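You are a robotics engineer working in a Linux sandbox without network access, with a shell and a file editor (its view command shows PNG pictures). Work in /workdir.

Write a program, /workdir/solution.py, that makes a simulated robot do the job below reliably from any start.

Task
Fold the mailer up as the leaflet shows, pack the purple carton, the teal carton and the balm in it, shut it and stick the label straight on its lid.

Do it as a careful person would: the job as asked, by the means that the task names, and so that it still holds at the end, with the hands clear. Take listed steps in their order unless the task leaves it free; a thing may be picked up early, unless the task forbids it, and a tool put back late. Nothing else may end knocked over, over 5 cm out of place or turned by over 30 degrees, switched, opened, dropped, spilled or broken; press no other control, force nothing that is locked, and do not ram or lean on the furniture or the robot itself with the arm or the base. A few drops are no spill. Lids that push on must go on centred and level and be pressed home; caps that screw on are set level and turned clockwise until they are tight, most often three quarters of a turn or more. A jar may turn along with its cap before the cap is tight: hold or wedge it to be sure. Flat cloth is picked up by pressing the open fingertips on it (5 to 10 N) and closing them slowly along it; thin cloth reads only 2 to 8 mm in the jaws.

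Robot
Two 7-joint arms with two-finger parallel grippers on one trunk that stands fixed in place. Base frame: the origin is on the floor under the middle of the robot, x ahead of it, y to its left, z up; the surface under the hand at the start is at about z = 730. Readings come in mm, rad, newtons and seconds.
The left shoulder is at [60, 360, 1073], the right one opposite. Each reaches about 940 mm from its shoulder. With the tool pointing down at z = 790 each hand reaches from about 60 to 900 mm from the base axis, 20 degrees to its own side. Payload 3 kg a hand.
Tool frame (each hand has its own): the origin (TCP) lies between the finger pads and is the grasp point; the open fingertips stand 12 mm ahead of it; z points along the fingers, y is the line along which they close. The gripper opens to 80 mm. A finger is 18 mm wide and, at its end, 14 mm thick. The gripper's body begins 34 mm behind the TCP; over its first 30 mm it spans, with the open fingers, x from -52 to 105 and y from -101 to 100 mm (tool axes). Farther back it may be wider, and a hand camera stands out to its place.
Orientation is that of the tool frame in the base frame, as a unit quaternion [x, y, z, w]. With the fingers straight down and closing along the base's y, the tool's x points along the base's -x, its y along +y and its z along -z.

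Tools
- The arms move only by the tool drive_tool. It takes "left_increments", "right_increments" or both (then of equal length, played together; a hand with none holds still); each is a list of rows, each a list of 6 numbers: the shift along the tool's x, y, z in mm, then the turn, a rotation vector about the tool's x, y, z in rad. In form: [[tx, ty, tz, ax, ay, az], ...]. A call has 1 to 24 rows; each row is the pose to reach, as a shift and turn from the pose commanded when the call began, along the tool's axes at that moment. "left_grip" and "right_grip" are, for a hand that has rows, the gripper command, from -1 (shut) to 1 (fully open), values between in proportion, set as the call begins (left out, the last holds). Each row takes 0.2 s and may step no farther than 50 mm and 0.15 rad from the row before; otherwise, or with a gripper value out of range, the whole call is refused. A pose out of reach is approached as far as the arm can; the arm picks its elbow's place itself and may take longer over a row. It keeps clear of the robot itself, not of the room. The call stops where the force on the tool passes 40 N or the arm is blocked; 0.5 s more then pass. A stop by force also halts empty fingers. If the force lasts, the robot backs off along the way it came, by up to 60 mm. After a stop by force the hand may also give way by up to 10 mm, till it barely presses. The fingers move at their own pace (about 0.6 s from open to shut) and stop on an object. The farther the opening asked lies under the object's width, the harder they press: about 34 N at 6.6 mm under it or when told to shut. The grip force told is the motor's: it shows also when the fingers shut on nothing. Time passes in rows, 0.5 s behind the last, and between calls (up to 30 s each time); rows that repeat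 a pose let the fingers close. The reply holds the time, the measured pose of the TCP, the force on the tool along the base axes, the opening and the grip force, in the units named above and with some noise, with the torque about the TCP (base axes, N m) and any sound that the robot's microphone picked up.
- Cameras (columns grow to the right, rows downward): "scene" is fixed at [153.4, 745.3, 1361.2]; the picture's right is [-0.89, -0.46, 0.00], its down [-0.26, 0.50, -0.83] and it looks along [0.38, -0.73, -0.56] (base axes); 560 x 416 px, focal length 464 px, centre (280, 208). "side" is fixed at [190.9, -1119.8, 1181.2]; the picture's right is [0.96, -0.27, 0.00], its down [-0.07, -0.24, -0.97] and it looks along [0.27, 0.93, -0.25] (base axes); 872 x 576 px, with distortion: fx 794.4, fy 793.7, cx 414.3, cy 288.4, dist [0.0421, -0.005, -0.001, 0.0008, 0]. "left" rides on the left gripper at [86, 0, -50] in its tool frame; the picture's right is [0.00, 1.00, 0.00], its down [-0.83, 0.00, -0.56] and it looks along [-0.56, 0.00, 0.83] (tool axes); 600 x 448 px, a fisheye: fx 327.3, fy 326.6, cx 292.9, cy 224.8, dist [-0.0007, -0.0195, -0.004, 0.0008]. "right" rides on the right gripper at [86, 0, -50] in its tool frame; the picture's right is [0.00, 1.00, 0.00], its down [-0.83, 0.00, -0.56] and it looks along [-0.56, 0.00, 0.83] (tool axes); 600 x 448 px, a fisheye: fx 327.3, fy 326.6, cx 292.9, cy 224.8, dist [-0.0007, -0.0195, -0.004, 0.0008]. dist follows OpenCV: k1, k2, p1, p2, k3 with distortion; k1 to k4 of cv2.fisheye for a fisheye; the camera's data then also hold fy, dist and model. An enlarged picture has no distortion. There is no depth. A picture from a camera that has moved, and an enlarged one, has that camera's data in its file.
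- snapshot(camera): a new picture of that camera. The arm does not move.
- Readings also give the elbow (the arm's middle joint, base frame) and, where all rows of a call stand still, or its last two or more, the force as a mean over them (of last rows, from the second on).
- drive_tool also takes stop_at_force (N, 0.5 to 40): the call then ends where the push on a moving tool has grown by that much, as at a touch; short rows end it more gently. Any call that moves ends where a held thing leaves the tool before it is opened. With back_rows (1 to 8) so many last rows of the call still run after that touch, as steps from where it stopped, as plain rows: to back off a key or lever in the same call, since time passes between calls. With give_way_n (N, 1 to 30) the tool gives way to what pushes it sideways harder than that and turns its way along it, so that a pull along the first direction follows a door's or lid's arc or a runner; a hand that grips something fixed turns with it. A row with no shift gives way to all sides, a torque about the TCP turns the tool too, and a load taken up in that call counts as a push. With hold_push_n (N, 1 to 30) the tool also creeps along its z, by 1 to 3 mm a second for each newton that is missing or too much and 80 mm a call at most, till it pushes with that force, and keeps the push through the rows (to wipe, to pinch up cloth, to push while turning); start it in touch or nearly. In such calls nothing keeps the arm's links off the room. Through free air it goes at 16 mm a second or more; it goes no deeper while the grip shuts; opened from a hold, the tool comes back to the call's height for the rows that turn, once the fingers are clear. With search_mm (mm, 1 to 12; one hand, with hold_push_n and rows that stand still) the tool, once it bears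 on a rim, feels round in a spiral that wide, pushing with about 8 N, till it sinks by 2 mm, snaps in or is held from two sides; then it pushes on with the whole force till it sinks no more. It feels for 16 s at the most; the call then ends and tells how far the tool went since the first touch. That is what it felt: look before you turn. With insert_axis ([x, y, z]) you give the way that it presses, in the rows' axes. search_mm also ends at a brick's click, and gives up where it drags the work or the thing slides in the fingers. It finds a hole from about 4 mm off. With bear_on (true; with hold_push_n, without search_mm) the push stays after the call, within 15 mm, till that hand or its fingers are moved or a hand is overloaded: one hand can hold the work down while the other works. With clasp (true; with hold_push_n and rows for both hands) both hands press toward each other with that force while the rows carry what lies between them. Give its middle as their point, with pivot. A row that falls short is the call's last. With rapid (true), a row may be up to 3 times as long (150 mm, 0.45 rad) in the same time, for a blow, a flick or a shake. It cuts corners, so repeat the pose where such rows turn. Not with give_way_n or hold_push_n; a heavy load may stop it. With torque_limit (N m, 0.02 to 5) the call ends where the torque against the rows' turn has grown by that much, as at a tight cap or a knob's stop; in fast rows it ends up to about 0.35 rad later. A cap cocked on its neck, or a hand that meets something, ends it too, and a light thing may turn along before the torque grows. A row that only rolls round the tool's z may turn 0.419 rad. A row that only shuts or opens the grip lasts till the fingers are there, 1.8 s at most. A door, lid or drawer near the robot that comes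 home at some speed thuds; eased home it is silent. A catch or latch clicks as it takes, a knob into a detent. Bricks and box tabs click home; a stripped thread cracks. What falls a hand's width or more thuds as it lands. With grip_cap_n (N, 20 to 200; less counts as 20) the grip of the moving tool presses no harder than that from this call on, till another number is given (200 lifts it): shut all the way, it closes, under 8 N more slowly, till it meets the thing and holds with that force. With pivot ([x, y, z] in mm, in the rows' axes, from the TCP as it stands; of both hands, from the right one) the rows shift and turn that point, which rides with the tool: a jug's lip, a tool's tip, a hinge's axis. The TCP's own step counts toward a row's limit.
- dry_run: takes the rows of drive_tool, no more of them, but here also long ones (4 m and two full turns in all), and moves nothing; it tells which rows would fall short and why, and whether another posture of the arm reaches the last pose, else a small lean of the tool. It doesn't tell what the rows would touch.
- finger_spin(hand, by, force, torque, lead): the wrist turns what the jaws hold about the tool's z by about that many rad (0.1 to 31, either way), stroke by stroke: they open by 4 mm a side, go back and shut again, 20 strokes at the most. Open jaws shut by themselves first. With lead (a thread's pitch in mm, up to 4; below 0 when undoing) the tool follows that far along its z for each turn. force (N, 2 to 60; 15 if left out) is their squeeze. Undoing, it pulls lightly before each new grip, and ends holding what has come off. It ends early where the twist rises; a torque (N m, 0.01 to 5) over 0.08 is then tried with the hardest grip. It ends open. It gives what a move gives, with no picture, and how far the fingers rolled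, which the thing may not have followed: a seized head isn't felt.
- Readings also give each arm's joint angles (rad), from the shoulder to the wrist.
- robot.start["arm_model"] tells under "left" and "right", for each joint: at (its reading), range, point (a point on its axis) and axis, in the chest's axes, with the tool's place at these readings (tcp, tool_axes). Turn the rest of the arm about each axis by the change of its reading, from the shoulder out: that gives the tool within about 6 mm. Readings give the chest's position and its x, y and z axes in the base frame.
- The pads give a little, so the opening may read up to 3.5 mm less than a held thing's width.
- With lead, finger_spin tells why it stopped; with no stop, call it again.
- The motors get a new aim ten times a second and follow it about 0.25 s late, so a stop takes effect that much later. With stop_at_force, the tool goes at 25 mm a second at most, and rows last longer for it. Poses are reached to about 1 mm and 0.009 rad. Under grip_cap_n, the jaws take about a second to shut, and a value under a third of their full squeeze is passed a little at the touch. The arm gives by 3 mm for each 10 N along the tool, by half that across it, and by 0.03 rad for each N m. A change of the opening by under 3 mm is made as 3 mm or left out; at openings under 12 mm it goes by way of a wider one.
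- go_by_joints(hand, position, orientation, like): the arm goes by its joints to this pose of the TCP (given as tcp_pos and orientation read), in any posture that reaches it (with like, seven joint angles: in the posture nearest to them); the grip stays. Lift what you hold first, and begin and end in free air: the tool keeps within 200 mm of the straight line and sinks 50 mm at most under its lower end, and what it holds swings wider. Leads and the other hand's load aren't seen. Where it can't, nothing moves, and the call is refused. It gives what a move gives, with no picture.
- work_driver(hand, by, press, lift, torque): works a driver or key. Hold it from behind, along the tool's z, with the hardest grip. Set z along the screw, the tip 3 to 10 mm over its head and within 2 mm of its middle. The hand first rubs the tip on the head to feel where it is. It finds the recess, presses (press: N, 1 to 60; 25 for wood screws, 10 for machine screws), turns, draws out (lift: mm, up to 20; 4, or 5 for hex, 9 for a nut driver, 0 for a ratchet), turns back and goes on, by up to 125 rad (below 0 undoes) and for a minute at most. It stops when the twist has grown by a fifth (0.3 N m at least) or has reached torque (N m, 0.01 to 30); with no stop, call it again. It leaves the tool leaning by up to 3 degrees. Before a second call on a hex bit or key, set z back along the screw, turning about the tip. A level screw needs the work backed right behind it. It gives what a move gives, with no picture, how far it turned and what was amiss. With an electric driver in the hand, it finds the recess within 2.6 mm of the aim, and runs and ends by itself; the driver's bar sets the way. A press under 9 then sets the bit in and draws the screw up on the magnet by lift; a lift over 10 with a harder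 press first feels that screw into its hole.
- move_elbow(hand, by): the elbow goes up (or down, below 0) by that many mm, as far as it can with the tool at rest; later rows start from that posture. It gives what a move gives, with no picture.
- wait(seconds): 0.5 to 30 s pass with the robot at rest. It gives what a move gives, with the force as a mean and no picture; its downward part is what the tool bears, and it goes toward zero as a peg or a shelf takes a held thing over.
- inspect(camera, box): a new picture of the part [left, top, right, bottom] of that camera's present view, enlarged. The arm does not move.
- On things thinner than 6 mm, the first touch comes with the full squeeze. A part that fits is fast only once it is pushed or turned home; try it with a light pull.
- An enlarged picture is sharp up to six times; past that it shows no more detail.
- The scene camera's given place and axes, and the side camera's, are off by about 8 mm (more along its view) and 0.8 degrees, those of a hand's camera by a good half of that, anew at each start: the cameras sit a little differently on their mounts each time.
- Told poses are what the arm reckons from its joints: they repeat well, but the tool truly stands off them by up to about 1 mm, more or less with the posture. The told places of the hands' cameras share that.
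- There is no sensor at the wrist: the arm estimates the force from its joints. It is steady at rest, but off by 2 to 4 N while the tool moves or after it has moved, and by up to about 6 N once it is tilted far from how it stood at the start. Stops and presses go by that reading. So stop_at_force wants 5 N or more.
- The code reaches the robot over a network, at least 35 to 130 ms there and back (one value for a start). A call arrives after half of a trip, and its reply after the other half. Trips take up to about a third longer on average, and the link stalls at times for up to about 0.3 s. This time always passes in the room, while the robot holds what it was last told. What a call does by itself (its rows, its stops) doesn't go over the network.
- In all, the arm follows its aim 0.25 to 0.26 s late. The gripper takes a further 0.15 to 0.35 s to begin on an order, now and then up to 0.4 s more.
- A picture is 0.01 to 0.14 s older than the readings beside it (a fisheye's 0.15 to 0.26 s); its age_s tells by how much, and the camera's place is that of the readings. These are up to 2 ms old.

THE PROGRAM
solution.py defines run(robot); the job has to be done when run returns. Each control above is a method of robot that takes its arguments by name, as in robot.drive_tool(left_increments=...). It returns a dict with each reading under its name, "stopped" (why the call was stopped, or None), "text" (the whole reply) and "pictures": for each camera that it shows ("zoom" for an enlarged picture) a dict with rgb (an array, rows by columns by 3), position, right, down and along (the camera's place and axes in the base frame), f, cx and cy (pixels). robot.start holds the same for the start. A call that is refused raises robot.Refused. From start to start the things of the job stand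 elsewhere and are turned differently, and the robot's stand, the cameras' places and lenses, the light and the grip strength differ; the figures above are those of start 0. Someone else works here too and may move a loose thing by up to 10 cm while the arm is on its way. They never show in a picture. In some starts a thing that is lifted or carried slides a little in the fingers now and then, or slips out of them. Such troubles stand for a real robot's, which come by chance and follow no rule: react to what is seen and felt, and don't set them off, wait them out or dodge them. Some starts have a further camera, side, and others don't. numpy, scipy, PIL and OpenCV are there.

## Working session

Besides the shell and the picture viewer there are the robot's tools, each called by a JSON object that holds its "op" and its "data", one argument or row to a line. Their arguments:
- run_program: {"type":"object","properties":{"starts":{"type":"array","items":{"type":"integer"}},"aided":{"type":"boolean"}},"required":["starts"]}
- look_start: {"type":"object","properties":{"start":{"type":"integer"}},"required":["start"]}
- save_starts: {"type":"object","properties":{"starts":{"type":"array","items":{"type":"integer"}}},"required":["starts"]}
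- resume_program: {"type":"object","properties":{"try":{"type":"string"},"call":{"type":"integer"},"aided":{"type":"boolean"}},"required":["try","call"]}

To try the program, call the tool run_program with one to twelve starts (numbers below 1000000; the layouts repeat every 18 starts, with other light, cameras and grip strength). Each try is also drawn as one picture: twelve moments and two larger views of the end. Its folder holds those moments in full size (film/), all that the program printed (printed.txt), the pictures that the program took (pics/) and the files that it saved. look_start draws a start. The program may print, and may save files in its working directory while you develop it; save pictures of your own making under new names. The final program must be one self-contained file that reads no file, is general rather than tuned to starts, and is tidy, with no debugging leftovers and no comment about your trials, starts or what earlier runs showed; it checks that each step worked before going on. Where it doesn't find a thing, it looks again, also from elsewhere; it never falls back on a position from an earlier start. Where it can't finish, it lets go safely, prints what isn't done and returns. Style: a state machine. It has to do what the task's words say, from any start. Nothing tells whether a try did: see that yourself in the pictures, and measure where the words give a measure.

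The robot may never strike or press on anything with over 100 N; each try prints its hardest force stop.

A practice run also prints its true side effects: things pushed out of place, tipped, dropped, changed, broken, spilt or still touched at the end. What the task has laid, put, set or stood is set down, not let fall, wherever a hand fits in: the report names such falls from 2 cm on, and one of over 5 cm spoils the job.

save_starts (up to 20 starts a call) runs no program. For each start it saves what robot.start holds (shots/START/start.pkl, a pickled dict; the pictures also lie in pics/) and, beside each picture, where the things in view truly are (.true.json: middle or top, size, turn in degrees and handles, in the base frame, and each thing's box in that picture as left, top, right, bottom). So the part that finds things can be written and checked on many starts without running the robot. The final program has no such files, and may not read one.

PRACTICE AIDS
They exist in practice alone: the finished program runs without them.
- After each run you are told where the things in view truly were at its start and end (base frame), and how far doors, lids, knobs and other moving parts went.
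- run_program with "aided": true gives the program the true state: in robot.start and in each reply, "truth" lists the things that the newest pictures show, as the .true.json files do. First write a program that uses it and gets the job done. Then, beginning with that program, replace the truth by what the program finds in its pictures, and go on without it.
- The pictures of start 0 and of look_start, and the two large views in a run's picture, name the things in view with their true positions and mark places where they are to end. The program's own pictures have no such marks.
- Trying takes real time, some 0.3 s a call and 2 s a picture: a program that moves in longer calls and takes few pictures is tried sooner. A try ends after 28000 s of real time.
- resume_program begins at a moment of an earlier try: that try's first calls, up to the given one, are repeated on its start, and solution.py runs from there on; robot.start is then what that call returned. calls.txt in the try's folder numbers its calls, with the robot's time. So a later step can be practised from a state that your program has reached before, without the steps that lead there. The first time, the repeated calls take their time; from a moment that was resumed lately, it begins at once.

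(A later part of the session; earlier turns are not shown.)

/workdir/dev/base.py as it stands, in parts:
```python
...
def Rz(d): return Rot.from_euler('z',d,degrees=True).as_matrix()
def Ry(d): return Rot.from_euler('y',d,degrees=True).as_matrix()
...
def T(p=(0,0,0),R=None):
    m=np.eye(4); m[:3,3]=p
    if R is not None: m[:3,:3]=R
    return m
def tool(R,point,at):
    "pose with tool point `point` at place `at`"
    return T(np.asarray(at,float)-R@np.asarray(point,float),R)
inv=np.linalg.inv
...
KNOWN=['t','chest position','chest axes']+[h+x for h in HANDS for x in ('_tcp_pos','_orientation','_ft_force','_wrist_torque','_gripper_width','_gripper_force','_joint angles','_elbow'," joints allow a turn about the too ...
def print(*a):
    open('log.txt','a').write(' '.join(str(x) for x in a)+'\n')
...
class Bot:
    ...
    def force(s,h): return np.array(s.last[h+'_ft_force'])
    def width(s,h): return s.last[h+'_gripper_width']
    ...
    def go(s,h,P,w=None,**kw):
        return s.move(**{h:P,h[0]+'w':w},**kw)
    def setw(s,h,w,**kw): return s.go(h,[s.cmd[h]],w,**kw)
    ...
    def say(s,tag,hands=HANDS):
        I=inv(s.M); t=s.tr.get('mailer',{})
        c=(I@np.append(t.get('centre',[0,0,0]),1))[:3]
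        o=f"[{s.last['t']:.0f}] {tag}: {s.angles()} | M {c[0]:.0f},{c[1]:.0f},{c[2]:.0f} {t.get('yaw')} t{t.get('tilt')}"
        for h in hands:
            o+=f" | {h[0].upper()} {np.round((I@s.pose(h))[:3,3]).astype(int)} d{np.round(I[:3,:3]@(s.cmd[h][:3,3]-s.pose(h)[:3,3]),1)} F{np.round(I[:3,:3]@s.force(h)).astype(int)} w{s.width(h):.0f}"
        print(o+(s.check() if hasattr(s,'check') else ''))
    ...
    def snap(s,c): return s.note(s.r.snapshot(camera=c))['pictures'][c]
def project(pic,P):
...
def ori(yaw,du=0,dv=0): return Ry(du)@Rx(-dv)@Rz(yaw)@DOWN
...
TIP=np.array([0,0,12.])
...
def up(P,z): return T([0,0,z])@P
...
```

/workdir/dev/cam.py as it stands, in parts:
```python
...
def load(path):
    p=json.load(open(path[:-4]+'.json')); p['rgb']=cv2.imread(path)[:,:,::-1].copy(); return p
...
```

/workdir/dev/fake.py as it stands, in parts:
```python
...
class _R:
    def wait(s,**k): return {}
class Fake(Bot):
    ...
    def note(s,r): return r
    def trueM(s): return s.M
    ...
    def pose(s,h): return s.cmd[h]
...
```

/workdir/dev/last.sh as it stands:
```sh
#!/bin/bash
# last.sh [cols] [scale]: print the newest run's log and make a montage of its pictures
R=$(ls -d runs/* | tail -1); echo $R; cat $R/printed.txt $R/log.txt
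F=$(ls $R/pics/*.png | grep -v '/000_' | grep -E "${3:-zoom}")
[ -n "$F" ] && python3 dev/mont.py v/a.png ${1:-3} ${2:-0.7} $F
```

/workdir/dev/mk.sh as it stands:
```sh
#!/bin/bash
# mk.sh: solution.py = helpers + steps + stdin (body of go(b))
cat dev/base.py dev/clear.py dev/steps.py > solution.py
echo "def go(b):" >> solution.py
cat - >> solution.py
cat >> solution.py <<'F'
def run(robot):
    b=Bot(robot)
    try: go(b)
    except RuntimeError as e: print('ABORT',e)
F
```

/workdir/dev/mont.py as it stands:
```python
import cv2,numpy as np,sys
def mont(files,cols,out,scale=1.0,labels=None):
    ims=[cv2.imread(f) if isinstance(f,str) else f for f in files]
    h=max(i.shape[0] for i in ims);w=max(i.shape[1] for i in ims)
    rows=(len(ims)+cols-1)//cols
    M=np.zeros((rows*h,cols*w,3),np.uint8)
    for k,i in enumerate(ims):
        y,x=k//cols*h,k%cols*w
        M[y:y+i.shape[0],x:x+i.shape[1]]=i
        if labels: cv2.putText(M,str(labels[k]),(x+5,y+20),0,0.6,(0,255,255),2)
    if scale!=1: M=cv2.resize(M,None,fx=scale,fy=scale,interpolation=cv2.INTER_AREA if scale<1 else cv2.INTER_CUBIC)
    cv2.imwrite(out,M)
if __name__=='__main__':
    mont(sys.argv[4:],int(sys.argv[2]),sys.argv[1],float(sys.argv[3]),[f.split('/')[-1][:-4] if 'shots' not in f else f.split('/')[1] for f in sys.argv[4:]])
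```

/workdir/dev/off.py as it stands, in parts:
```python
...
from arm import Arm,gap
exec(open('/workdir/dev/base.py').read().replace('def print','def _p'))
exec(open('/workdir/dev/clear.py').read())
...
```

```bash
cd /workdir; cat $(ls -d runs/* | tail -1)/log.txt | sed 's/ !.*//' | cut -c1-230
```

```text
[313] start: BW=87 FW=87 L=-83 RBE=90 RFE=90 RIW=109 RLW=96 ROW=90 RWT=70 | M 0,0,1 -89.0 t0 | L [-18 261 244] d[0.0 0.0 0.0] F[0 1 0] w30 | R [  5 -93 152] d[0.0 0.0 0.0] F[ 0 -1  0] w40
[315] in: BW=87 FW=87 LBE=82 L=-83 RBE=90 RFE=90 RIW=109 RLW=96 ROW=90 RWT=70 | M 0,0,1 -89.0 t0 | R [  0 -94  38] d[-0.4 0.4 -0.1] F[-1  0  0] w40
      [('inner wall', 109.2), ('outer wall', 89.9), ('wall top', 69.5)] []
t: 316.6
left_tcp_pos: [426.7, 422.8, 974.0]
left_orientation: [0.377, 0.926, -0.001, -0.002]
left_ft_force: [-0.3, 0.1, 0.6]
left_mean force: [-0.34, 0.05, 0.54]
left_wrist_torque: [0.06, -0.04, 0.08]
left_gripper_width: 29.9
left_gripper_force: 0.0
left_joint angles: [2.124, 0.581, -2.253, 2.721, 0.571, 0.904, -1.372]
left_elbow: [46.0, 215.9, 1366.2]
right_tcp_pos: [451.0, 68.0, 767.6]
right_orientation: [-0.008, 1.0, 0.0, 0.001]
right_ft_force: [-1.4, -0.1, 0.6]
right_mean force: [-1.48, -0.09, 0.25]
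right_wrist_torque: [-0.02, -0.14, -0.03]
right_gripper_width: 9.1
right_gripper_force: 34.4
right_joint angles: [1.143, 0.642, -0.288, 2.063, 0.374, 0.483, 0.562]
right_elbow: [186.0, -140.1, 1278.9]
right joints allow a turn about the tool's z of: [1.92, -5.061]
chest position: [-0.1, -0.1, 1072.9]
chest axes: [[1.0, 0.0, 0.0], [0.0, 1.0, 0.0], [0.0, 0.0, 1.0]]
[317] shut: BW=86 FW=87 LFE=82 L=-83 RBE=90 RFE=90 RIW=111 RLW=96 ROW=90 RWT=69 | M 0,1,2 -89.0 t0 | R [  0 -94  38] d[-0.4 0.0 0.4] F[-1  0  1] w9
      [('inner wall', 110.9), ('outer wall', 90.0), ('wall top', 69.2)] ['left_mean force: [-0.34, 0.05, 0.54]', 'right_mean force: [-1.48, -0.09, 0.25]']
[318] z=22: BW=86 FW=87 LFE=82 L=-83 RBE=90 RFE=90 RIW=111 RLW=96 ROW=90 RWT=69 | M 0,1,1 -89.0 t0 | R [  0 -94  38] d[-0.5 -0.1 -3.6] F[-4 -3  9] w9
      [('inner wall', 110.9), ('outer wall', 90.0), ('wall top', 69.1)] []
[319] z=18: BW=86 FW=87 LFE=82 L=-83 RBE=90 RFE=90 RIW=111 RLW=96 ROW=90 RWT=69 | M 1,1,1 -89.0 t0 | R [  0 -93  38] d[-0.5 -0.6 -7.7] F[-7 -6 18] w9
      [('inner wall', 111.2), ('outer wall', 90.3), ('wall top', 68.8)] []
[320] z=14: BW=86 FW=87 LFE=82 L=-83 RBE=90 RFE=90 RIW=111 RLW=96 ROW=90 RWT=69 | M 1,2,1 -89.0 t0 | R [  1 -93  38] d[-0.9 -1.0 -11.7] F[-8 -6 27] w9
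      [('inner wall', 110.9), ('outer wall', 90.3), ('wall top', 69.1)] []
[321] up: BW=86 FW=87 LFE=82 L=-83 RBE=90 RFE=90 RIW=110 RLW=96 ROW=90 RWT=70 | M 0,1,2 -89.0 t0 | R [  0 -94  38] d[0.0 -0.3 0.3] F[-1  0  0] w9
      [('inner wall', 110.1), ('outer wall', 90.0), ('wall top', 69.9)] []
[322] open: BW=85 FW=87 LFE=82 L=-83 RBE=89 RFE=89 RIW=87 RLW=96 ROW=88 RWT=69 | M -0,-1,1 -89.0 t0 | R [  0 -94  38] d[0.1 -0.1 -0.2] F[-1  0  0] w40
      [('outer wall', 88.1), ('inner wall', 86.7), ('wall top', 69.3)] ['left_mean force: [-0.34, 0.06, 0.51]', 'right_mean force: [-0.9, 0.07, 0.39]']
[324] off: BW=73 FW=86 L=-82 RBE=82 RFE=84 RIW=60 RLW=96 ROW=51 RWT=51 | M -13,6,2 -97.0 t0 | R [  0 -94 112] d[-0.3 -0.4 -0.1] F[ 0 -1  0] w40
      [('inner wall', 60.1), ('wall top', 51.2), ('outer wall', 51.0)] []
```

```bash
cd /workdir; cat runs/*/log.txt runs/*/printed.txt 2>/dev/null | grep -i -E "sound|click|thud|heard" | head; cat > /tmp/g.py <<'E'
import json,glob,numpy as np
D={}
for f in glob.glob('shots/*/pics/*.true.json')+glob.glob('shots/*/*.true.json'):
    th=json.load(open(f))['things']; m=[t for t in th if t['name']=='mailer']
    if not m: continue
    m=m[0]; c=np.array(m['centre']); a=np.radians(m['yaw']+90); R=np.array([[np.cos(a),np.sin(a)],[-np.sin(a),np.cos(a)]])
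    for t in th:
        if t['name'].startswith('mailer '):
            for k in('centre','pivot','handles'):
                if k in t:
                    p=np.array(t[k]).reshape(-1,3)[0]; D.setdefault((t['name'],k),{})[f.split('/')[1]]=np.append(R@(p-c)[:2],p[2]-730)
for k in sorted(D):
    a=np.array(list(D[k].values())); print(k,len(a),a.mean(0).round(2),(a.std(0)/len(a)**.5).round(2))
E
python3 /tmp/g.py | grep -E "wall"; bash dev/mk.sh <<'E'
    b.snap('scene'); M=b.trueM()
    b.go('right',T([450,-300,1000],ori(0)),80)
    for v,z in ((-93,85),(-200,110)):
        R=ori(-90)@Ry(-34)
        R=ori(-90,0,0)@Ry(25)
        b.go('left',M@tool(R,[86,0,-50],[0,v,z+70]),80)
        p=b.snap('left'); print(p['along'],p['position'])
        c=project(p,(M@[32,v if v>-150 else -229,3,1])[:3]); b.note(b.r.inspect(camera='left',box=[int(c[0]-50),int(c[1]-38),int(c[0]+50),int(c[1]+38)]))
E
```

```text
('mailer back wall', 'centre') 15 [ 9.309e+01 -7.000e-02  1.470e+00] [0.11 0.17 0.13]
('mailer back wall', 'pivot') 15 [61.46 -0.    1.47] [0.08 0.12 0.13]
('mailer front wall', 'centre') 12 [-9.278e+01  8.000e-02  1.500e+00] [0.13 0.2  0.14]
('mailer front wall', 'pivot') 12 [-61.59   0.21   1.5 ] [0.11 0.2  0.14]
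('mailer left inner wall', 'centre') 5 [-7.0000e-02  1.9894e+02  1.6000e+00] [0.37 0.25 0.36]
('mailer left inner wall', 'handles') 5 [-1.4000e-01  2.2228e+02  1.8000e+00] [0.46 0.21 0.44]
('mailer left inner wall', 'pivot') 5 [ -0.45 167.92   1.4 ] [0.44 0.15 0.22]
('mailer left outer wall', 'centre') 10 [  0.24 130.11   1.5 ] [0.2  0.1  0.16]
('mailer left outer wall', 'pivot') 10 [ 0.1  98.33  1.5 ] [0.22 0.13 0.16]
('mailer left wall top', 'centre') 5 [ -0.32 164.62   1.4 ] [0.35 0.21 0.22]
('mailer left wall top', 'pivot') 5 [ -0.31 161.04   1.2 ] [0.23 0.22 0.18]
('mailer right inner wall', 'centre') 2 [  -0.37 -199.49    1.5 ] [0.23 0.17 0.35]
('mailer right inner wall', 'handles') 2 [  -0.47 -222.77    1.5 ] [0.08 0.18 0.35]
('mailer right inner wall', 'pivot') 2 [  -0.23 -168.32    1.5 ] [0.14 0.06 0.35]
('mailer right outer wall', 'centre') 8 [  -0.37 -129.79    1.75] [0.3  0.17 0.15]
('mailer right outer wall', 'pivot') 8 [ -0.32 -98.04   1.5 ] [0.2  0.07 0.18]
('mailer right wall top', 'centre') 3 [  -0.37 -164.45    2.  ] [0.27 0.2  0.  ]
('mailer right wall top', 'pivot') 3 [  -0.58 -161.42    2.  ] [0.15 0.17 0.  ]
```

{"op": "resume_program", "data": {
  "try": "027_start0",
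  "call": 10,
  "aided": true
}}

```text
start 0: the program ran to its end; ended at 24 s after 6 calls; force stops 0; side effects: none; picture: runs/050_start0/film.png
truly, at the start (base frame, mm): mailer middle [529.0, 147.0, 731.0], turned -106.0 degrees; purple carton middle [774.0, -134.0, 749.0], turned -12.0 degrees; mailer inside top [533.0, 146.0, 733.0], turned -106.0 degrees; teal carton middle [760.0, -189.0, 749.0], turned -15.0 degrees; balm middle [746.0, -244.0, 747.0], turned -18.0 degrees; label middle [410.0, -187.0, 805.0], turned -76.0 degrees; label feeder middle [447.0, -178.0, 767.0], turned -76.0 degrees; swatch stick middle [624.0, -368.0, 748.0], turned 89.0 degrees; swatch stick middle [658.0, -368.0, 748.0], turned 90.0 degrees; mailer front wall middle [440.0, 173.0, 731.0], turned to 0.0 degrees (shut 90.0, open 0.0); swatch stick middle [691.0, -368.0, 748.0], turned 91.0 degrees; mailer back wall middle [618.0, 121.0, 731.0], turned to -0.0 degrees (shut 90.0, open 0.0); mailer left outer wall middle [565.0, 272.0, 731.0], turned to 0.0 degrees (shut 90.0, open 0.0); mailer right outer wall middle [492.0, 23.0, 731.0], turned to 0.0 degrees (shut 90.0, open 0.0); mailer left front ear middle [475.0, 291.0, 731.0], turned to -0.0 degrees (shut 90.0, open 0.0); mailer right front ear middle [406.0, 56.0, 731.0], turned to -0.0 degrees (shut 90.0, open 0.0)
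truly, at the end (base frame, mm): mailer middle [449.0, 162.0, 732.0], turned -90.0 degrees; purple carton middle [774.0, -134.0, 749.0], turned -12.0 degrees; mailer inside top [453.0, 162.0, 733.0], turned -90.0 degrees; teal carton middle [760.0, -189.0, 749.0], turned -15.0 degrees; balm middle [746.0, -244.0, 747.0], turned -18.0 degrees; label middle [410.0, -187.0, 805.0], turned -76.0 degrees; mailer right inner wall middle [449.0, -37.0, 732.0], turned to -0.0 degrees (shut 90.0, open 0.0); mailer right wall top middle [449.0, -2.0, 732.0], turned to 0.1 degrees (shut 90.0, open 0.0); mailer right outer wall middle [449.0, 32.0, 731.0], turned to -0.0 degrees (shut 90.0, open 0.0); label feeder middle [447.0, -178.0, 767.0], turned -76.0 degrees; mailer right back ear middle [540.0, 40.0, 732.0], turned to 0.1 degrees (shut 90.0, open 0.0); mailer right front ear middle [357.0, 40.0, 732.0], turned to 0.0 degrees (shut 90.0, open 0.0); mailer right lid wing middle [634.0, 52.0, 732.0], turned to 0.0 degrees (shut 90.0, open 0.0); mailer back wall middle [542.0, 162.0, 732.0], turned to -0.0 degrees (shut 90.0, open 0.0); mailer front wall middle [356.0, 162.0, 732.0], turned to 0.0 degrees (shut 90.0, open 0.0); mailer lid middle [633.0, 162.0, 731.0], turned to 0.0 degrees (shut 90.0, open 0.0)
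truly, parts that move: mailer front wall turns from 90 (shut) to 0 (open) degrees: 0 at the start, 0 to 0 on the way, 0 at the end; mailer back wall turns from 90 (shut) to 0 (open) degrees: -0 at the start, -0 to -0 on the way, -0 at the end; mailer left outer wall turns from 90 (shut) to 0 (open) degrees: 0 at the start, 0 to 0 on the way, -0 at the end; mailer right outer wall turns from 90 (shut) to 0 (open) degrees: 0 at the start, 0 to 0 on the way, -0 at the end; mailer left front ear turns from 90 (shut) to 0 (open) degrees: -0 at the start, -0 to -0 on the way, 0 at the end; mailer right front ear turns from 90 (shut) to 0 (open) degrees: -0 at the start, -0 to -0 on the way, 0 at the end; mailer left wall top turns from 90 (shut) to 0 (open) degrees: 0 at the start, 0 to 0.1 on the way, 0.1 at the end; mailer right wall top turns from 90 (shut) to 0 (open) degrees: 0 at the start, 0 to 0.1 on the way, 0.1 at the end
```

```bash
cd /workdir; bash dev/last.sh 2 1 'zoom|left' | cut -c1-230
```

```text
runs/050_start0
[0.0 -0.2 -1.0] [449.1 68.4 885.4]
  TEXT left hand out of reach, approached as far as the arm can: row 2 (row 2: the arm would meet the other arm; short by 12.0 mm and 0.0 rad)
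ABORT reach
```

View /workdir/v/a.png

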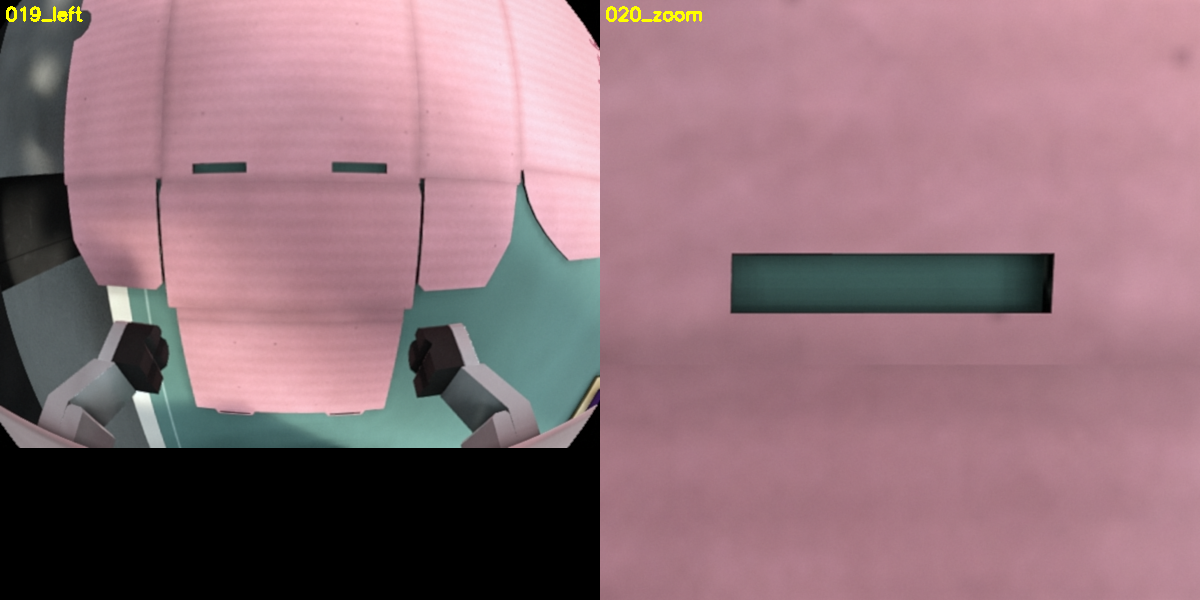

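```bash
cd /workdir; cat >> dev/steps.py <<'E'
def fine(b,tag,h,side='right'):
    b.snap('side' if side=='right' else 'scene'); I=inv(b.M)
    g=lambda n:b.tr.get('mailer '+n,{}).get('now') if 'mailer '+n in b.fresh else None
    print(f"[{b.last['t']:.1f}] {tag}: out {g(side+' outer wall')} top {g(side+' wall top')} in {g(side+' inner wall')} F {g('front wall')} B {g('back wall')} |",(I@b.pose(h))[:3,3],'d',I[:3,:3]@(b.cmd[h][:3,3]-b.pose(h)[:3,3]),'F',I[:3,:3]@b.force(h),'w',b.width(h),b.last[h+'_gripper_force'],[l for l in b.last['text'].split('\n') if l.split(':')[0] not in KNOWN and 'ruth' not in l and 'mean' not in l][:4])
E
bash dev/mk.sh <<'E'
    b.snap('scene'); b.M=T([449.0,162,730],Rz(1)); b.say('start')
    f=lambda t:fine(b,t,'right')
    P=lambda z,v=-94.5:b.M@tool(ori(0,0,0),TIP,[0,v,z])
    b.go('right',P(90),24); b.go('right',P(28),step=15); f('in')
    for z in (23,20,17,14):
        b.go('right',P(z),step=3); f(f'z={z}')
    b.setw('right',0,grip_cap_n=20); f('shut')
    b.note(b.r.wait(seconds=1)); f('wait')
    b.go('right',P(11),step=3); f('deeper')
    b.setw('right',24); f('open')
    b.go('right',P(28),step=5); f('up')
    b.go('right',P(100)); f('off')
E
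```

```text
(no output)
```

{"op": "resume_program", "data": {
  "try": "047_start0",
  "call": 167,
  "aided": true
}}

```text
start 0: the program ran to its end; ended at 327 s after 24 calls; force stops 0; side effects: none; picture: runs/051_start0/film.png
truly, at the start (base frame, mm): mailer middle [529.0, 147.0, 731.0], turned -106.0 degrees; purple carton middle [774.0, -134.0, 749.0], turned -12.0 degrees; mailer inside top [533.0, 146.0, 733.0], turned -106.0 degrees; teal carton middle [760.0, -189.0, 749.0], turned -15.0 degrees; balm middle [746.0, -244.0, 747.0], turned -18.0 degrees; label middle [410.0, -187.0, 805.0], turned -76.0 degrees; label feeder middle [447.0, -178.0, 767.0], turned -76.0 degrees; swatch stick middle [624.0, -368.0, 748.0], turned 89.0 degrees; swatch stick middle [658.0, -368.0, 748.0], turned 90.0 degrees; mailer front wall middle [440.0, 173.0, 731.0], turned to 0.0 degrees (shut 90.0, open 0.0); swatch stick middle [691.0, -368.0, 748.0], turned 91.0 degrees; mailer back wall middle [618.0, 121.0, 731.0], turned to -0.0 degrees (shut 90.0, open 0.0); mailer left outer wall middle [565.0, 272.0, 731.0], turned to 0.0 degrees (shut 90.0, open 0.0); mailer right outer wall middle [492.0, 23.0, 731.0], turned to 0.0 degrees (shut 90.0, open 0.0); mailer left front ear middle [475.0, 291.0, 731.0], turned to -0.0 degrees (shut 90.0, open 0.0); mailer right front ear middle [406.0, 56.0, 731.0], turned to -0.0 degrees (shut 90.0, open 0.0)
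truly, at the end (base frame, mm): mailer middle [451.0, 163.0, 731.0], turned -89.0 degrees; purple carton middle [774.0, -134.0, 749.0], turned -12.0 degrees; mailer inside top [455.0, 163.0, 733.0], turned -89.0 degrees; teal carton middle [760.0, -189.0, 749.0], turned -15.0 degrees; balm middle [746.0, -244.0, 747.0], turned -18.0 degrees; label middle [410.0, -187.0, 805.0], turned -76.0 degrees; mailer right wall top middle [452.0, 68.0, 796.0], turned to 69.5 degrees (shut 90.0, open 0.0); mailer right inner wall middle [451.0, 72.0, 766.0], turned to 109.1 degrees (shut 90.0, open 0.0); mailer right outer wall middle [452.0, 65.0, 763.0], turned to 89.8 degrees (shut 90.0, open 0.0); mailer right front ear middle [416.0, 68.0, 763.0], turned to 89.6 degrees (shut 90.0, open 0.0); mailer right back ear middle [489.0, 68.0, 765.0], turned to 89.6 degrees (shut 90.0, open 0.0); mailer right lid wing middle [581.0, 80.0, 817.0], turned to 96.0 degrees (shut 90.0, open 0.0); mailer front wall middle [387.0, 163.0, 763.0], turned to 86.7 degrees (shut 90.0, open 0.0); mailer back wall middle [516.0, 164.0, 763.0], turned to 83.2 degrees (shut 90.0, open 0.0); mailer lid middle [580.0, 164.0, 794.0], turned to -83.2 degrees (shut 90.0, open 0.0); mailer left inner wall middle [449.0, 340.0, 794.0], turned to 0.2 degrees (shut 90.0, open 0.0)
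truly, parts that move: mailer front wall turns from 90 (shut) to 0 (open) degrees: 0 at the start, 0 to 86.8 on the way, 86.7 at the end; mailer back wall turns from 90 (shut) to 0 (open) degrees: -0 at the start, -0 to 86.8 on the way, 83.2 at the end; mailer left outer wall turns from 90 (shut) to 0 (open) degrees: 0 at the start, 0 to 0 on the way, 0 at the end; mailer right outer wall turns from 90 (shut) to 0 (open) degrees: 0 at the start, 0 to 90 on the way, 89.8 at the end; mailer left front ear turns from 90 (shut) to 0 (open) degrees: -0 at the start, -0 to 81.8 on the way, 81.6 at the end; mailer right front ear turns from 90 (shut) to 0 (open) degrees: -0 at the start, -0 to 89.6 on the way, 89.6 at the end; mailer right wall top turns from 90 (shut) to 0 (open) degrees: 69.5 at the start, 69.4 to 69.7 on the way, 69.5 at the end; mailer right inner wall turns from 90 (shut) to 0 (open) degrees: 109.2 at the start, 108.9 to 109.5 on the way, 109.1 at the end
```

```bash
cd /workdir; cat $(ls -d runs/* | tail -1)/log.txt | sed 's/ !.*//' | cut -c1-230
```

```text
[313] start: BW=87 FW=87 L=-83 RBE=90 RFE=90 RIW=109 RLW=96 ROW=90 RWT=70 | M 0,0,1 -89.0 t0 | L [-18 261 244] d[0.0 0.0 0.0] F[0 1 0] w30 | R [  5 -93 152] d[0.0 0.0 0.0] F[ 0 -1  0] w40
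[315.4] in: out 89.9 top 69.5 in 109.2 F 86.8 B 86.8 | [0.2 -94.8 39.6] d [-0.2 0.3 0.4] F [-1.3 0.1 0.4] w 24.2 0.0 []
[316.4] z=23: out 89.9 top 69.5 in 109.2 F 86.8 B 86.8 | [0.1 -94.8 35.1] d [-0.1 0.3 -0.1] F [-0.5 0.1 0.1] w 24.2 0.1 []
[317.2] z=20: out 89.8 top 69.6 in 109.0 F 86.8 B 85.9 | [0.2 -94.3 34.4] d [-0.2 -0.2 -2.4] F [-1.9 0.2 4.0] w 24.2 0.1 []
[318.1] z=17: out 89.9 top 69.6 in 109.0 F 86.7 B 83.1 | [0.9 -93.7 34.0] d [-0.9 -0.8 -5.0] F [-3.5 -1.2 10.8] w 24.2 0.1 []
[318.9] z=14: out 90.0 top 69.7 in 108.9 F 86.7 B 83.2 | [1.0 -93.5 34.0] d [-1.0 -1.0 -8.0] F [-5.3 -1.8 17.1] w 24.2 0.0 []
[320.4] shut: out 89.9 top 69.4 in 109.3 F 86.7 B 83.2 | [1.3 -93.2 34.0] d [-1.3 -1.3 -8.0] F [-6.1 -3.2 17.7] w 9.9 19.1 []
[322.0] wait: out 89.9 top 69.4 in 109.4 F 86.7 B 83.2 | [1.3 -93.3 34.0] d [-1.3 -1.2 -8.0] F [-5.9 -3.2 17.6] w 9.9 18.1 []
[322.8] deeper: out 89.9 top 69.4 in 109.5 F 86.7 B 83.2 | [1.3 -93.2 34.0] d [-1.3 -1.3 -11.0] F [-8.1 -5.3 24.6] w 9.9 18.3 []
[324.7] open: out 89.8 top 69.5 in 109.2 F 86.7 B 83.2 | [1.8 -93.2 34.2] d [-1.8 -1.3 -11.2] F [-0.9 -0.9 0.5] w 24.2 0.0 []
[326.1] up: out 89.8 top 69.5 in 109.1 F 86.7 B 83.2 | [0.3 -94.7 39.6] d [-0.3 0.2 0.4] F [0.1 0.1 -0.2] w 24.2 0.1 []
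[327.2] off: out 89.8 top 69.5 in 109.1 F 86.7 B 83.2 | [0.2 -94.0 112.2] d [-0.2 -0.5 -0.2] F [0.6 -0.6 -0.3] w 24.2 0.2 []
```

```bash
cd /workdir; bash dev/mk.sh <<'E'
    b.snap('scene'); b.M=T([447.0,160,730],Rz(1)); b.say('start')
    def f(t):
        print('    ',[l[:100] for l in b.last['text'].split('\n') if l.split(':')[0] not in KNOWN and 'mean' not in l][:4],[k for k in b.last if k not in KNOWN]); fine(b,t,'right')
    P=b.cmd['right'].copy(); f('start')
    b.go('right',[up(P,1),up(P,2)]+[up(P,3)]*6,0); f('shut')
    b.note(b.r.wait(seconds=1)); f('wait')
    b.go('right',[up(P,3)]*3,30); f('open')
    b.go('right',[up(P,3)]*6,0); f('shut')
    b.go('right',[up(P,3)]*3,30); f('open')
    b.go('right',[up(P,3)]*6,0); f('shut')
    b.go('right',[up(P,3)]*3,30); f('open')
E
```

```text
(no output)
```

{"op": "resume_program", "data": {
  "try": "045_start0",
  "call": 153,
  "aided": true
}}

```text
start 0: the program ran to its end; ended at 313 s after 16 calls; force stops 0; side effects: swap box left dust is still touched; swap box right inner is still touched; picture: runs/052_start0/film.png
truly, at the start (base frame, mm): mailer middle [529.0, 147.0, 731.0], turned -106.0 degrees; purple carton middle [774.0, -134.0, 749.0], turned -12.0 degrees; mailer inside top [533.0, 146.0, 733.0], turned -106.0 degrees; teal carton middle [760.0, -189.0, 749.0], turned -15.0 degrees; balm middle [746.0, -244.0, 747.0], turned -18.0 degrees; label middle [410.0, -187.0, 805.0], turned -76.0 degrees; label feeder middle [447.0, -178.0, 767.0], turned -76.0 degrees; swatch stick middle [624.0, -368.0, 748.0], turned 89.0 degrees; swatch stick middle [658.0, -368.0, 748.0], turned 90.0 degrees; mailer front wall middle [440.0, 173.0, 731.0], turned to 0.0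 degrees (shut 90.0, open 0.0); swatch stick middle [691.0, -368.0, 748.0], turned 91.0 degrees; mailer back wall middle [618.0, 121.0, 731.0], turned to -0.0 degrees (shut 90.0, open 0.0); mailer left outer wall middle [565.0, 272.0, 731.0], turned to 0.0 degrees (shut 90.0, open 0.0); mailer right outer wall middle [492.0, 23.0, 731.0], turned to 0.0 degrees (shut 90.0, open 0.0); mailer left front ear middle [475.0, 291.0, 731.0], turned to -0.0 degrees (shut 90.0, open 0.0); mailer right front ear middle [406.0, 56.0, 731.0], turned to -0.0 degrees (shut 90.0, open 0.0)
truly, at the end (base frame, mm): mailer middle [448.0, 161.0, 732.0], turned -88.0 degrees; purple carton middle [774.0, -134.0, 749.0], turned -12.0 degrees; mailer inside top [452.0, 161.0, 734.0], turned -88.0 degrees; teal carton middle [760.0, -189.0, 749.0], turned -15.0 degrees; balm middle [746.0, -244.0, 747.0], turned -18.0 degrees; label middle [410.0, -187.0, 805.0], turned -76.0 degrees; mailer left lid wing middle [571.0, 251.0, 823.0], turned to 89.6 degrees (shut 90.0, open 0.0); mailer right outer wall middle [451.0, 62.0, 763.0], turned to 88.6 degrees (shut 90.0, open 0.0); mailer right inner wall middle [450.0, 78.0, 768.0], turned to 93.0 degrees (shut 90.0, open 0.0); mailer right wall top middle [451.0, 64.0, 796.0], turned to 69.1 degrees (shut 90.0, open 0.0); mailer right back ear middle [487.0, 67.0, 763.0], turned to 89.4 degrees (shut 90.0, open 0.0); mailer right front ear middle [415.0, 65.0, 763.0], turned to 89.4 degrees (shut 90.0, open 0.0); mailer lid middle [574.0, 164.0, 799.0], turned to -82.3 degrees (shut 90.0, open 0.0); mailer left back ear middle [482.0, 261.0, 765.0], turned to 81.5 degrees (shut 90.0, open 0.0); mailer back wall middle [512.0, 163.0, 764.0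], turned to 86.3 degrees (shut 90.0, open 0.0); mailer front wall middle [385.0, 159.0, 763.0], turned to 86.6 degrees (shut 90.0, open 0.0)
truly, parts that move: mailer front wall turns from 90 (shut) to 0 (open) degrees: 0 at the start, 0 to 89.1 on the way, 86.6 at the end; mailer back wall turns from 90 (shut) to 0 (open) degrees: -0 at the start, -0 to 87 on the way, 86.3 at the end; mailer left outer wall turns from 90 (shut) to 0 (open) degrees: 0 at the start, 0 to 39.4 on the way, 39 at the end; mailer right outer wall turns from 90 (shut) to 0 (open) degrees: 0 at the start, 0 to 90.4 on the way, 88.6 at the end; mailer left front ear turns from 90 (shut) to 0 (open) degrees: -0 at the start, -0 to 84.7 on the way, 83 at the end; mailer right front ear turns from 90 (shut) to 0 (open) degrees: -0 at the start, -0 to 90 on the way, 89.4 at the end; mailer right wall top turns from 90 (shut) to 0 (open) degrees: 0.3 at the start, 0.3 to 98.2 on the way, 69.1 at the end; mailer right back ear turns from 90 (shut) to 0 (open) degrees: 80.9 at the start, 80.9 to 96.8 on the way, 89.4 at the end
```

```bash
cd /workdir; cat $(ls -d runs/* | tail -1)/log.txt | sed 's/ !.*//' | cut -c1-230
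```

```text
[299] start: BW=86 FW=87 LBE=81 LLW=90 L=-82 RBE=90 RFE=90 RIW=72 ROW=89 RWT=92 | M 1,-0,2 -88.0 t0 | L [122  88  98] d[0.0 0.0 0.0] F[-1 -1 -4] w3 | R [  7 -89  36] d[0.0 0.0 0.0] F[0 1 3] w22
     [] ['stopped', 'text', 'truth', 'pictures', 'arm_model']
[299.3] start: out 89.3 top 91.6 in 71.5 F 87.0 B 85.8 | [6.7 -89.0 35.9] d [0.0 0.0 0.0] F [-0.4 0.5 2.8] w 21.6 19.0 []
     [] ['stopped', 'text', 'left_mean force', 'right_mean force', 'truth', 'pictures']
[301.6] shut: out 90.3 top 70.0 in 110.0 F 86.8 B 86.9 | [6.4 -91.8 37.4] d [0.3 2.8 1.5] F [-2.8 -4.6 4.6] w 9.1 33.8 []
     [] ['stopped', 'text', 'left_mean force', 'right_mean force', 'truth', 'pictures']
[303.4] wait: out 90.3 top 70.1 in 109.9 F 86.8 B 87.0 | [6.5 -91.5 37.4] d [0.2 2.5 1.5] F [-3.3 -3.4 2.8] w 9.1 33.6 []
     [] ['stopped', 'text', 'left_mean force', 'right_mean force', 'truth', 'pictures']
[305.1] open: out 89.9 top 69.5 in 109.2 F 86.8 B 86.9 | [6.4 -91.7 36.4] d [0.3 2.7 2.5] F [-1.1 0.1 -0.8] w 30.2 0.0 []
     [] ['stopped', 'text', 'left_mean force', 'right_mean force', 'truth', 'pictures']
[307.3] shut: out 90.2 top 69.5 in 110.6 F 86.8 B 86.9 | [6.1 -91.9 36.4] d [0.7 2.9 2.5] F [-3.1 -1.2 -1.2] w 9.1 33.8 []
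     [] ['stopped', 'text', 'left_mean force', 'right_mean force', 'truth', 'pictures']
[309.0] open: out 88.6 top 70.8 in 91.9 F 86.7 B 86.5 | [6.6 -90.7 36.3] d [0.1 1.7 2.6] F [-0.3 0.5 -0.9] w 30.4 0.2 []
     [] ['stopped', 'text', 'left_mean force', 'right_mean force', 'truth', 'pictures']
[311.2] shut: out 90.3 top 68.7 in 111.3 F 86.6 B 86.5 | [6.1 -91.6 35.7] d [0.6 2.6 3.2] F [-1.5 -2.9 -1.4] w 9.1 33.9 []
     [] ['stopped', 'text', 'left_mean force', 'right_mean force', 'truth', 'pictures']
[312.9] open: out 88.6 top 69.1 in 93.0 F 86.6 B 86.3 | [7.0 -90.8 36.8] d [-0.3 1.8 2.1] F [0.9 0.3 -1.0] w 30.4 0.5 []
```

```bash
cd /workdir; cat dev/cam.py; cat > /tmp/m.py <<'E'
import sys,json,numpy as np,cv2
sys.path.insert(0,'dev')
exec(open('dev/base.py').read().replace("def print(","def print_("))
def load(f):
    p=json.load(open(f.replace('.png','.json'))); p['rgb']=cv2.imread(f); return p
p=load('runs/050_start0/pics/019_left.png'); print({k:v for k,v in p.items() if k!='rgb'})
M=T([449,162,730],Rz(0))
def rect(p,us,vs,z):
    U,V=np.meshgrid(us,vs); P=np.stack([U,V,np.full_like(U,z),np.ones_like(U)],-1)@M.T
    q=project(p,P[...,:3]).astype(np.float32); return cv2.remap(p['rgb'],q[...,0],q[...,1],cv2.INTER_CUBIC)
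us=np.arange(-70,70,.125); vs=np.arange(-85,-240,-.125)
im=rect(p,us,vs,3.)
for v in (-90,-95,-98.3,-161,-168,-225,-230,-235):
    y=int((-85-v)*8); cv2.line(im,(0,y),(200,y),(0,255,255),1); cv2.line(im,(520,y),(600,y),(0,255,255),1); cv2.putText(im,str(v),(5,y-2),0,.4,(0,0,0))
cv2.imwrite('v/a.png',im)
E
python3 /tmp/m.py
```

```text
import numpy as np, cv2, json
def load(path):
    p=json.load(open(path[:-4]+'.json')); p['rgb']=cv2.imread(path)[:,:,::-1].copy(); return p
def project(pic,P):
    P=np.asarray(P,float)-np.asarray(pic['position'])
    x,y,z=P@np.asarray(pic['right']),P@np.asarray(pic['down']),P@np.asarray(pic['along'])
    f=pic['f'];fy=pic.get('fy',f);m=pic.get('model')
    if m=='fisheye':
        r=np.hypot(x,y)+1e-9; t=np.arctan2(r,z); k=pic['dist']
        td=t*(1+k[0]*t**2+k[1]*t**4+k[2]*t**6+k[3]*t**8)
        td=np.where(t>1.35,9,td)
        a,b=x/r*td,y/r*td
    else:
        z=np.maximum(z,1e-3)
        a,b=x/z,y/z
        if m:
            k1,k2,p1,p2,k3=pic['dist']; r2=a*a+b*b; s=1+k1*r2+k2*r2*r2+k3*r2**3
            a,b=a*s+2*p1*a*b+p2*(r2+2*a*a),b*s+p1*(r2+2*b*b)+2*p2*a*b
    return np.stack([f*a+pic['cx'],fy*b+pic['cy']],-1)
def rect(pic,o,ex,ey,w,h,res):
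    j,i=np.meshgrid(np.arange(int(w/res)),np.arange(int(h/res)))
    P=np.asarray(o)+(j*res)[...,None]*np.asarray(ex)+(i*res)[...,None]*np.asarray(ey)
    uv=project(pic,P).astype(np.float32)
    return cv2.remap(pic['rgb'],uv[...,0],uv[...,1],cv2.INTER_CUBIC)
{'position': [449.1, 68.4, 885.4], 'right': [1.0, -0.0028, 0.0029], 'down': [-0.0033, -0.9866, 0.1627], 'along': [0.0024, -0.1627, -0.9866], 'f': 327.3, 'cx': 292.9, 'cy': 224.8, 'fy': 326.6, 'dist': [-0.0007, -0.0195, -0.004, 0.0008], 'model': 'fisheye', 'age_s': 0.252}
```

View /workdir/v/a.png

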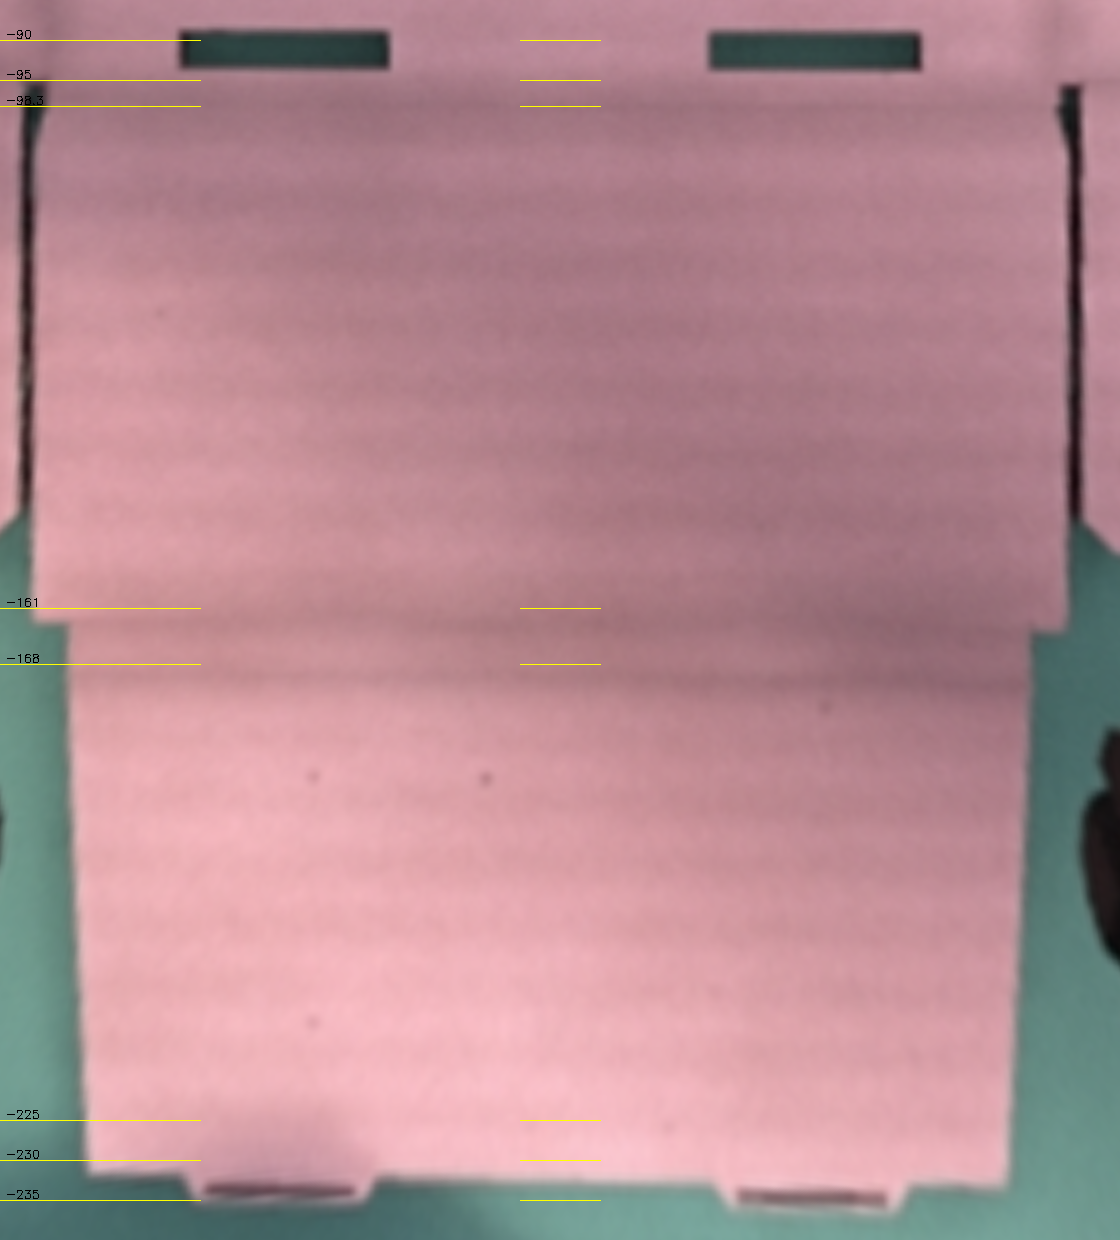

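```bash
cd /workdir; bash dev/mk.sh <<'E'
    b.snap('scene'); b.M=T([449.0,162,730],Rz(1)); b.say('start')
    f=lambda t:fine(b,t,'right')
    P=lambda z,a=0,v=-94.7:b.M@tool(ori(0,a,0),TIP,[0,v,z])
    b.go('right',P(90),24); b.go('right',P(28),step=15); b.go('right',P(23.5),step=4); f('in')
    b.setw('right',0); f('shut')
    b.go('right',[P(23.5)]*3,grip_cap_n=20); f('cap')
    for z in (19,15,12,9):
        b.go('right',P(z),step=3); f(f'z={z}')
    for a in (4,-4,0):
        b.go('right',P(11,a),turn=0.03); f(f'a={a}')
    b.go('right',P(20),step=3); f('less')
    b.setw('right',24); f('open')
    b.go('right',P(100)); f('off')
E
```

```text
(no output)
```

{"op": "resume_program", "data": {
  "try": "047_start0",
  "call": 167,
  "aided": true
}}

```text
start 0: the program ran to its end; ended at 331 s after 29 calls; force stops 0; side effects: none; picture: runs/053_start0/film.png
truly, at the start (base frame, mm): mailer middle [529.0, 147.0, 731.0], turned -106.0 degrees; purple carton middle [774.0, -134.0, 749.0], turned -12.0 degrees; mailer inside top [533.0, 146.0, 733.0], turned -106.0 degrees; teal carton middle [760.0, -189.0, 749.0], turned -15.0 degrees; balm middle [746.0, -244.0, 747.0], turned -18.0 degrees; label middle [410.0, -187.0, 805.0], turned -76.0 degrees; label feeder middle [447.0, -178.0, 767.0], turned -76.0 degrees; swatch stick middle [624.0, -368.0, 748.0], turned 89.0 degrees; swatch stick middle [658.0, -368.0, 748.0], turned 90.0 degrees; mailer front wall middle [440.0, 173.0, 731.0], turned to 0.0 degrees (shut 90.0, open 0.0); swatch stick middle [691.0, -368.0, 748.0], turned 91.0 degrees; mailer back wall middle [618.0, 121.0, 731.0], turned to -0.0 degrees (shut 90.0, open 0.0); mailer left outer wall middle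 [565.0, 272.0, 731.0], turned to 0.0 degrees (shut 90.0, open 0.0); mailer right outer wall middle [492.0, 23.0, 731.0], turned to 0.0 degrees (shut 90.0, open 0.0); mailer left front ear middle [475.0, 291.0, 731.0], turned to -0.0 degrees (shut 90.0, open 0.0); mailer right front ear middle [406.0, 56.0, 731.0], turned to -0.0 degrees (shut 90.0, open 0.0)
truly, at the end (base frame, mm): mailer middle [449.0, 163.0, 731.0], turned -89.0 degrees; purple carton middle [774.0, -134.0, 749.0], turned -12.0 degrees; mailer inside top [453.0, 163.0, 733.0], turned -89.0 degrees; teal carton middle [760.0, -189.0, 749.0], turned -15.0 degrees; balm middle [746.0, -244.0, 747.0], turned -18.0 degrees; label middle [410.0, -187.0, 805.0], turned -76.0 degrees; mailer right wall top middle [450.0, 67.0, 795.0], turned to 86.1 degrees (shut 90.0, open 0.0); mailer right inner wall middle [450.0, 71.0, 764.0], turned to 93.2 degrees (shut 90.0, open 0.0); mailer right outer wall middle [450.0, 64.0, 763.0], turned to 89.5 degrees (shut 90.0, open 0.0); mailer right back ear middle [486.0, 68.0, 763.0], turned to 89.5 degrees (shut 90.0, open 0.0); mailer right front ear middle [415.0, 67.0, 763.0], turned to 89.5 degrees (shut 90.0, open 0.0); mailer right lid wing middle [574.0, 80.0, 822.0], turned to 96.0 degrees (shut 90.0, open 0.0); mailer back wall middle [512.0, 164.0, 763.0], turned to 86.8 degrees (shut 90.0, open 0.0); mailer front wall middle [386.0, 162.0, 763.0], turned to 86.9 degrees (shut 90.0, open 0.0); mailer lid middle [574.0, 165.0, 798.0], turned to -83.0 degrees (shut 90.0, open 0.0); mailer left inner wall middle [446.0, 341.0, 793.0], turned to 0.2 degrees (shut 90.0, open 0.0)
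truly, parts that move: mailer front wall turns from 90 (shut) to 0 (open) degrees: 0 at the start, 0 to 86.9 on the way, 86.9 at the end; mailer back wall turns from 90 (shut) to 0 (open) degrees: -0 at the start, -0 to 86.8 on the way, 86.8 at the end; mailer left outer wall turns from 90 (shut) to 0 (open) degrees: 0 at the start, 0 to 0 on the way, 0 at the end; mailer right outer wall turns from 90 (shut) to 0 (open) degrees: 0 at the start, 0 to 90.3 on the way, 89.5 at the end; mailer left front ear turns from 90 (shut) to 0 (open) degrees: -0 at the start, -0 to -0 on the way, -0 at the end; mailer right front ear turns from 90 (shut) to 0 (open) degrees: -0 at the start, -0 to 89.9 on the way, 89.5 at the end; mailer right wall top turns from 90 (shut) to 0 (open) degrees: 69.5 at the start, 68 to 86.9 on the way, 86.1 at the end; mailer right inner wall turns from 90 (shut) to 0 (open) degrees: 109.2 at the start, 93.2 to 112 on the way, 93.2 at the end
```

```bash
cd /workdir; cat $(ls -d runs/* | tail -1)/log.txt | sed 's/ !.*//' | cut -c1-230
```

```text
[313] start: BW=87 FW=87 L=-83 RBE=90 RFE=90 RIW=109 RLW=96 ROW=90 RWT=70 | M 0,0,1 -89.0 t0 | L [-18 261 244] d[0.0 0.0 0.0] F[0 1 0] w30 | R [  5 -93 152] d[0.0 0.0 0.0] F[ 0 -1  0] w40
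[316.3] in: out 89.9 top 69.5 in 109.2 F 86.8 B 86.8 | [-0.1 -94.9 35.0] d [0.1 0.2 0.5] F [-0.5 -0.1 -0.2] w 24.2 0.1 []
[317.5] shut: out 90.0 top 68.0 in 112.0 F 86.5 B 86.3 | [0.0 -94.8 35.1] d [-0.0 0.1 0.4] F [-0.8 -0.1 -0.1] w 9.1 34.4 []
[318.8] cap: out 90.0 top 68.1 in 111.9 F 86.5 B 86.3 | [0.0 -94.8 35.1] d [-0.0 0.1 0.4] F [-0.8 0.0 -0.1] w 9.1 20.0 []
[319.8] z=19: out 90.0 top 68.1 in 111.9 F 86.5 B 86.2 | [0.1 -94.7 35.1] d [-0.1 0.0 -4.1] F [-3.3 -2.8 9.2] w 9.1 20.1 []
[320.9] z=15: out 90.3 top 68.5 in 111.5 F 86.5 B 86.2 | [0.3 -94.4 35.1] d [-0.3 -0.3 -8.1] F [-6.1 -5.6 18.2] w 9.1 20.7 []
[321.8] z=12: out 90.1 top 77.6 in 102.7 F 86.5 B 86.0 | [0.9 -93.4 33.6] d [-0.9 -1.3 -9.6] F [-6.1 -4.8 21.2] w 9.4 20.6 []
  TEXT heard: click, click
[322.6] z=9: out 90.2 top 80.3 in 100.0 F 86.5 B 86.2 | [0.9 -93.3 33.1] d [-0.9 -1.4 -12.1] F [-8.1 -5.6 26.4] w 9.4 21.7 ['heard: click, click']
[323.9] a=4: out 90.2 top 81.2 in 99.1 F 86.7 B 86.6 | [2.1 -92.3 34.2] d [-1.3 -2.4 -11.2] F [-6.9 -4.0 23.5] w 9.6 21.7 []
[325.7] a=-4: out 89.6 top 85.9 in 94.5 F 86.8 B 86.7 | [2.1 -92.1 33.0] d [-2.9 -2.6 -10.0] F [2.2 0.5 18.1] w 9.6 22.0 []
[326.9] a=0: out 89.7 top 86.9 in 93.6 F 86.9 B 86.8 | [2.1 -92.0 32.7] d [-2.1 -2.7 -9.7] F [-3.0 -1.7 20.5] w 9.4 21.4 []
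[328.2] less: out 89.7 top 86.9 in 93.5 F 86.9 B 86.8 | [0.1 -94.4 32.4] d [-0.1 -0.3 -0.4] F [-0.6 0.6 1.5] w 9.6 21.6 []
[329.4] open: out 89.6 top 86.4 in 93.4 F 86.9 B 86.8 | [0.1 -94.4 32.3] d [-0.1 -0.3 -0.3] F [-1.0 -0.1 3.7] w 24.4 0.1 []
[330.5] off: out 89.5 top 86.1 in 93.2 F 86.9 B 86.8 | [0.1 -94.7 111.2] d [-0.1 0.0 0.8] F [-0.3 0.6 0.9] w 24.4 0.0 []
```

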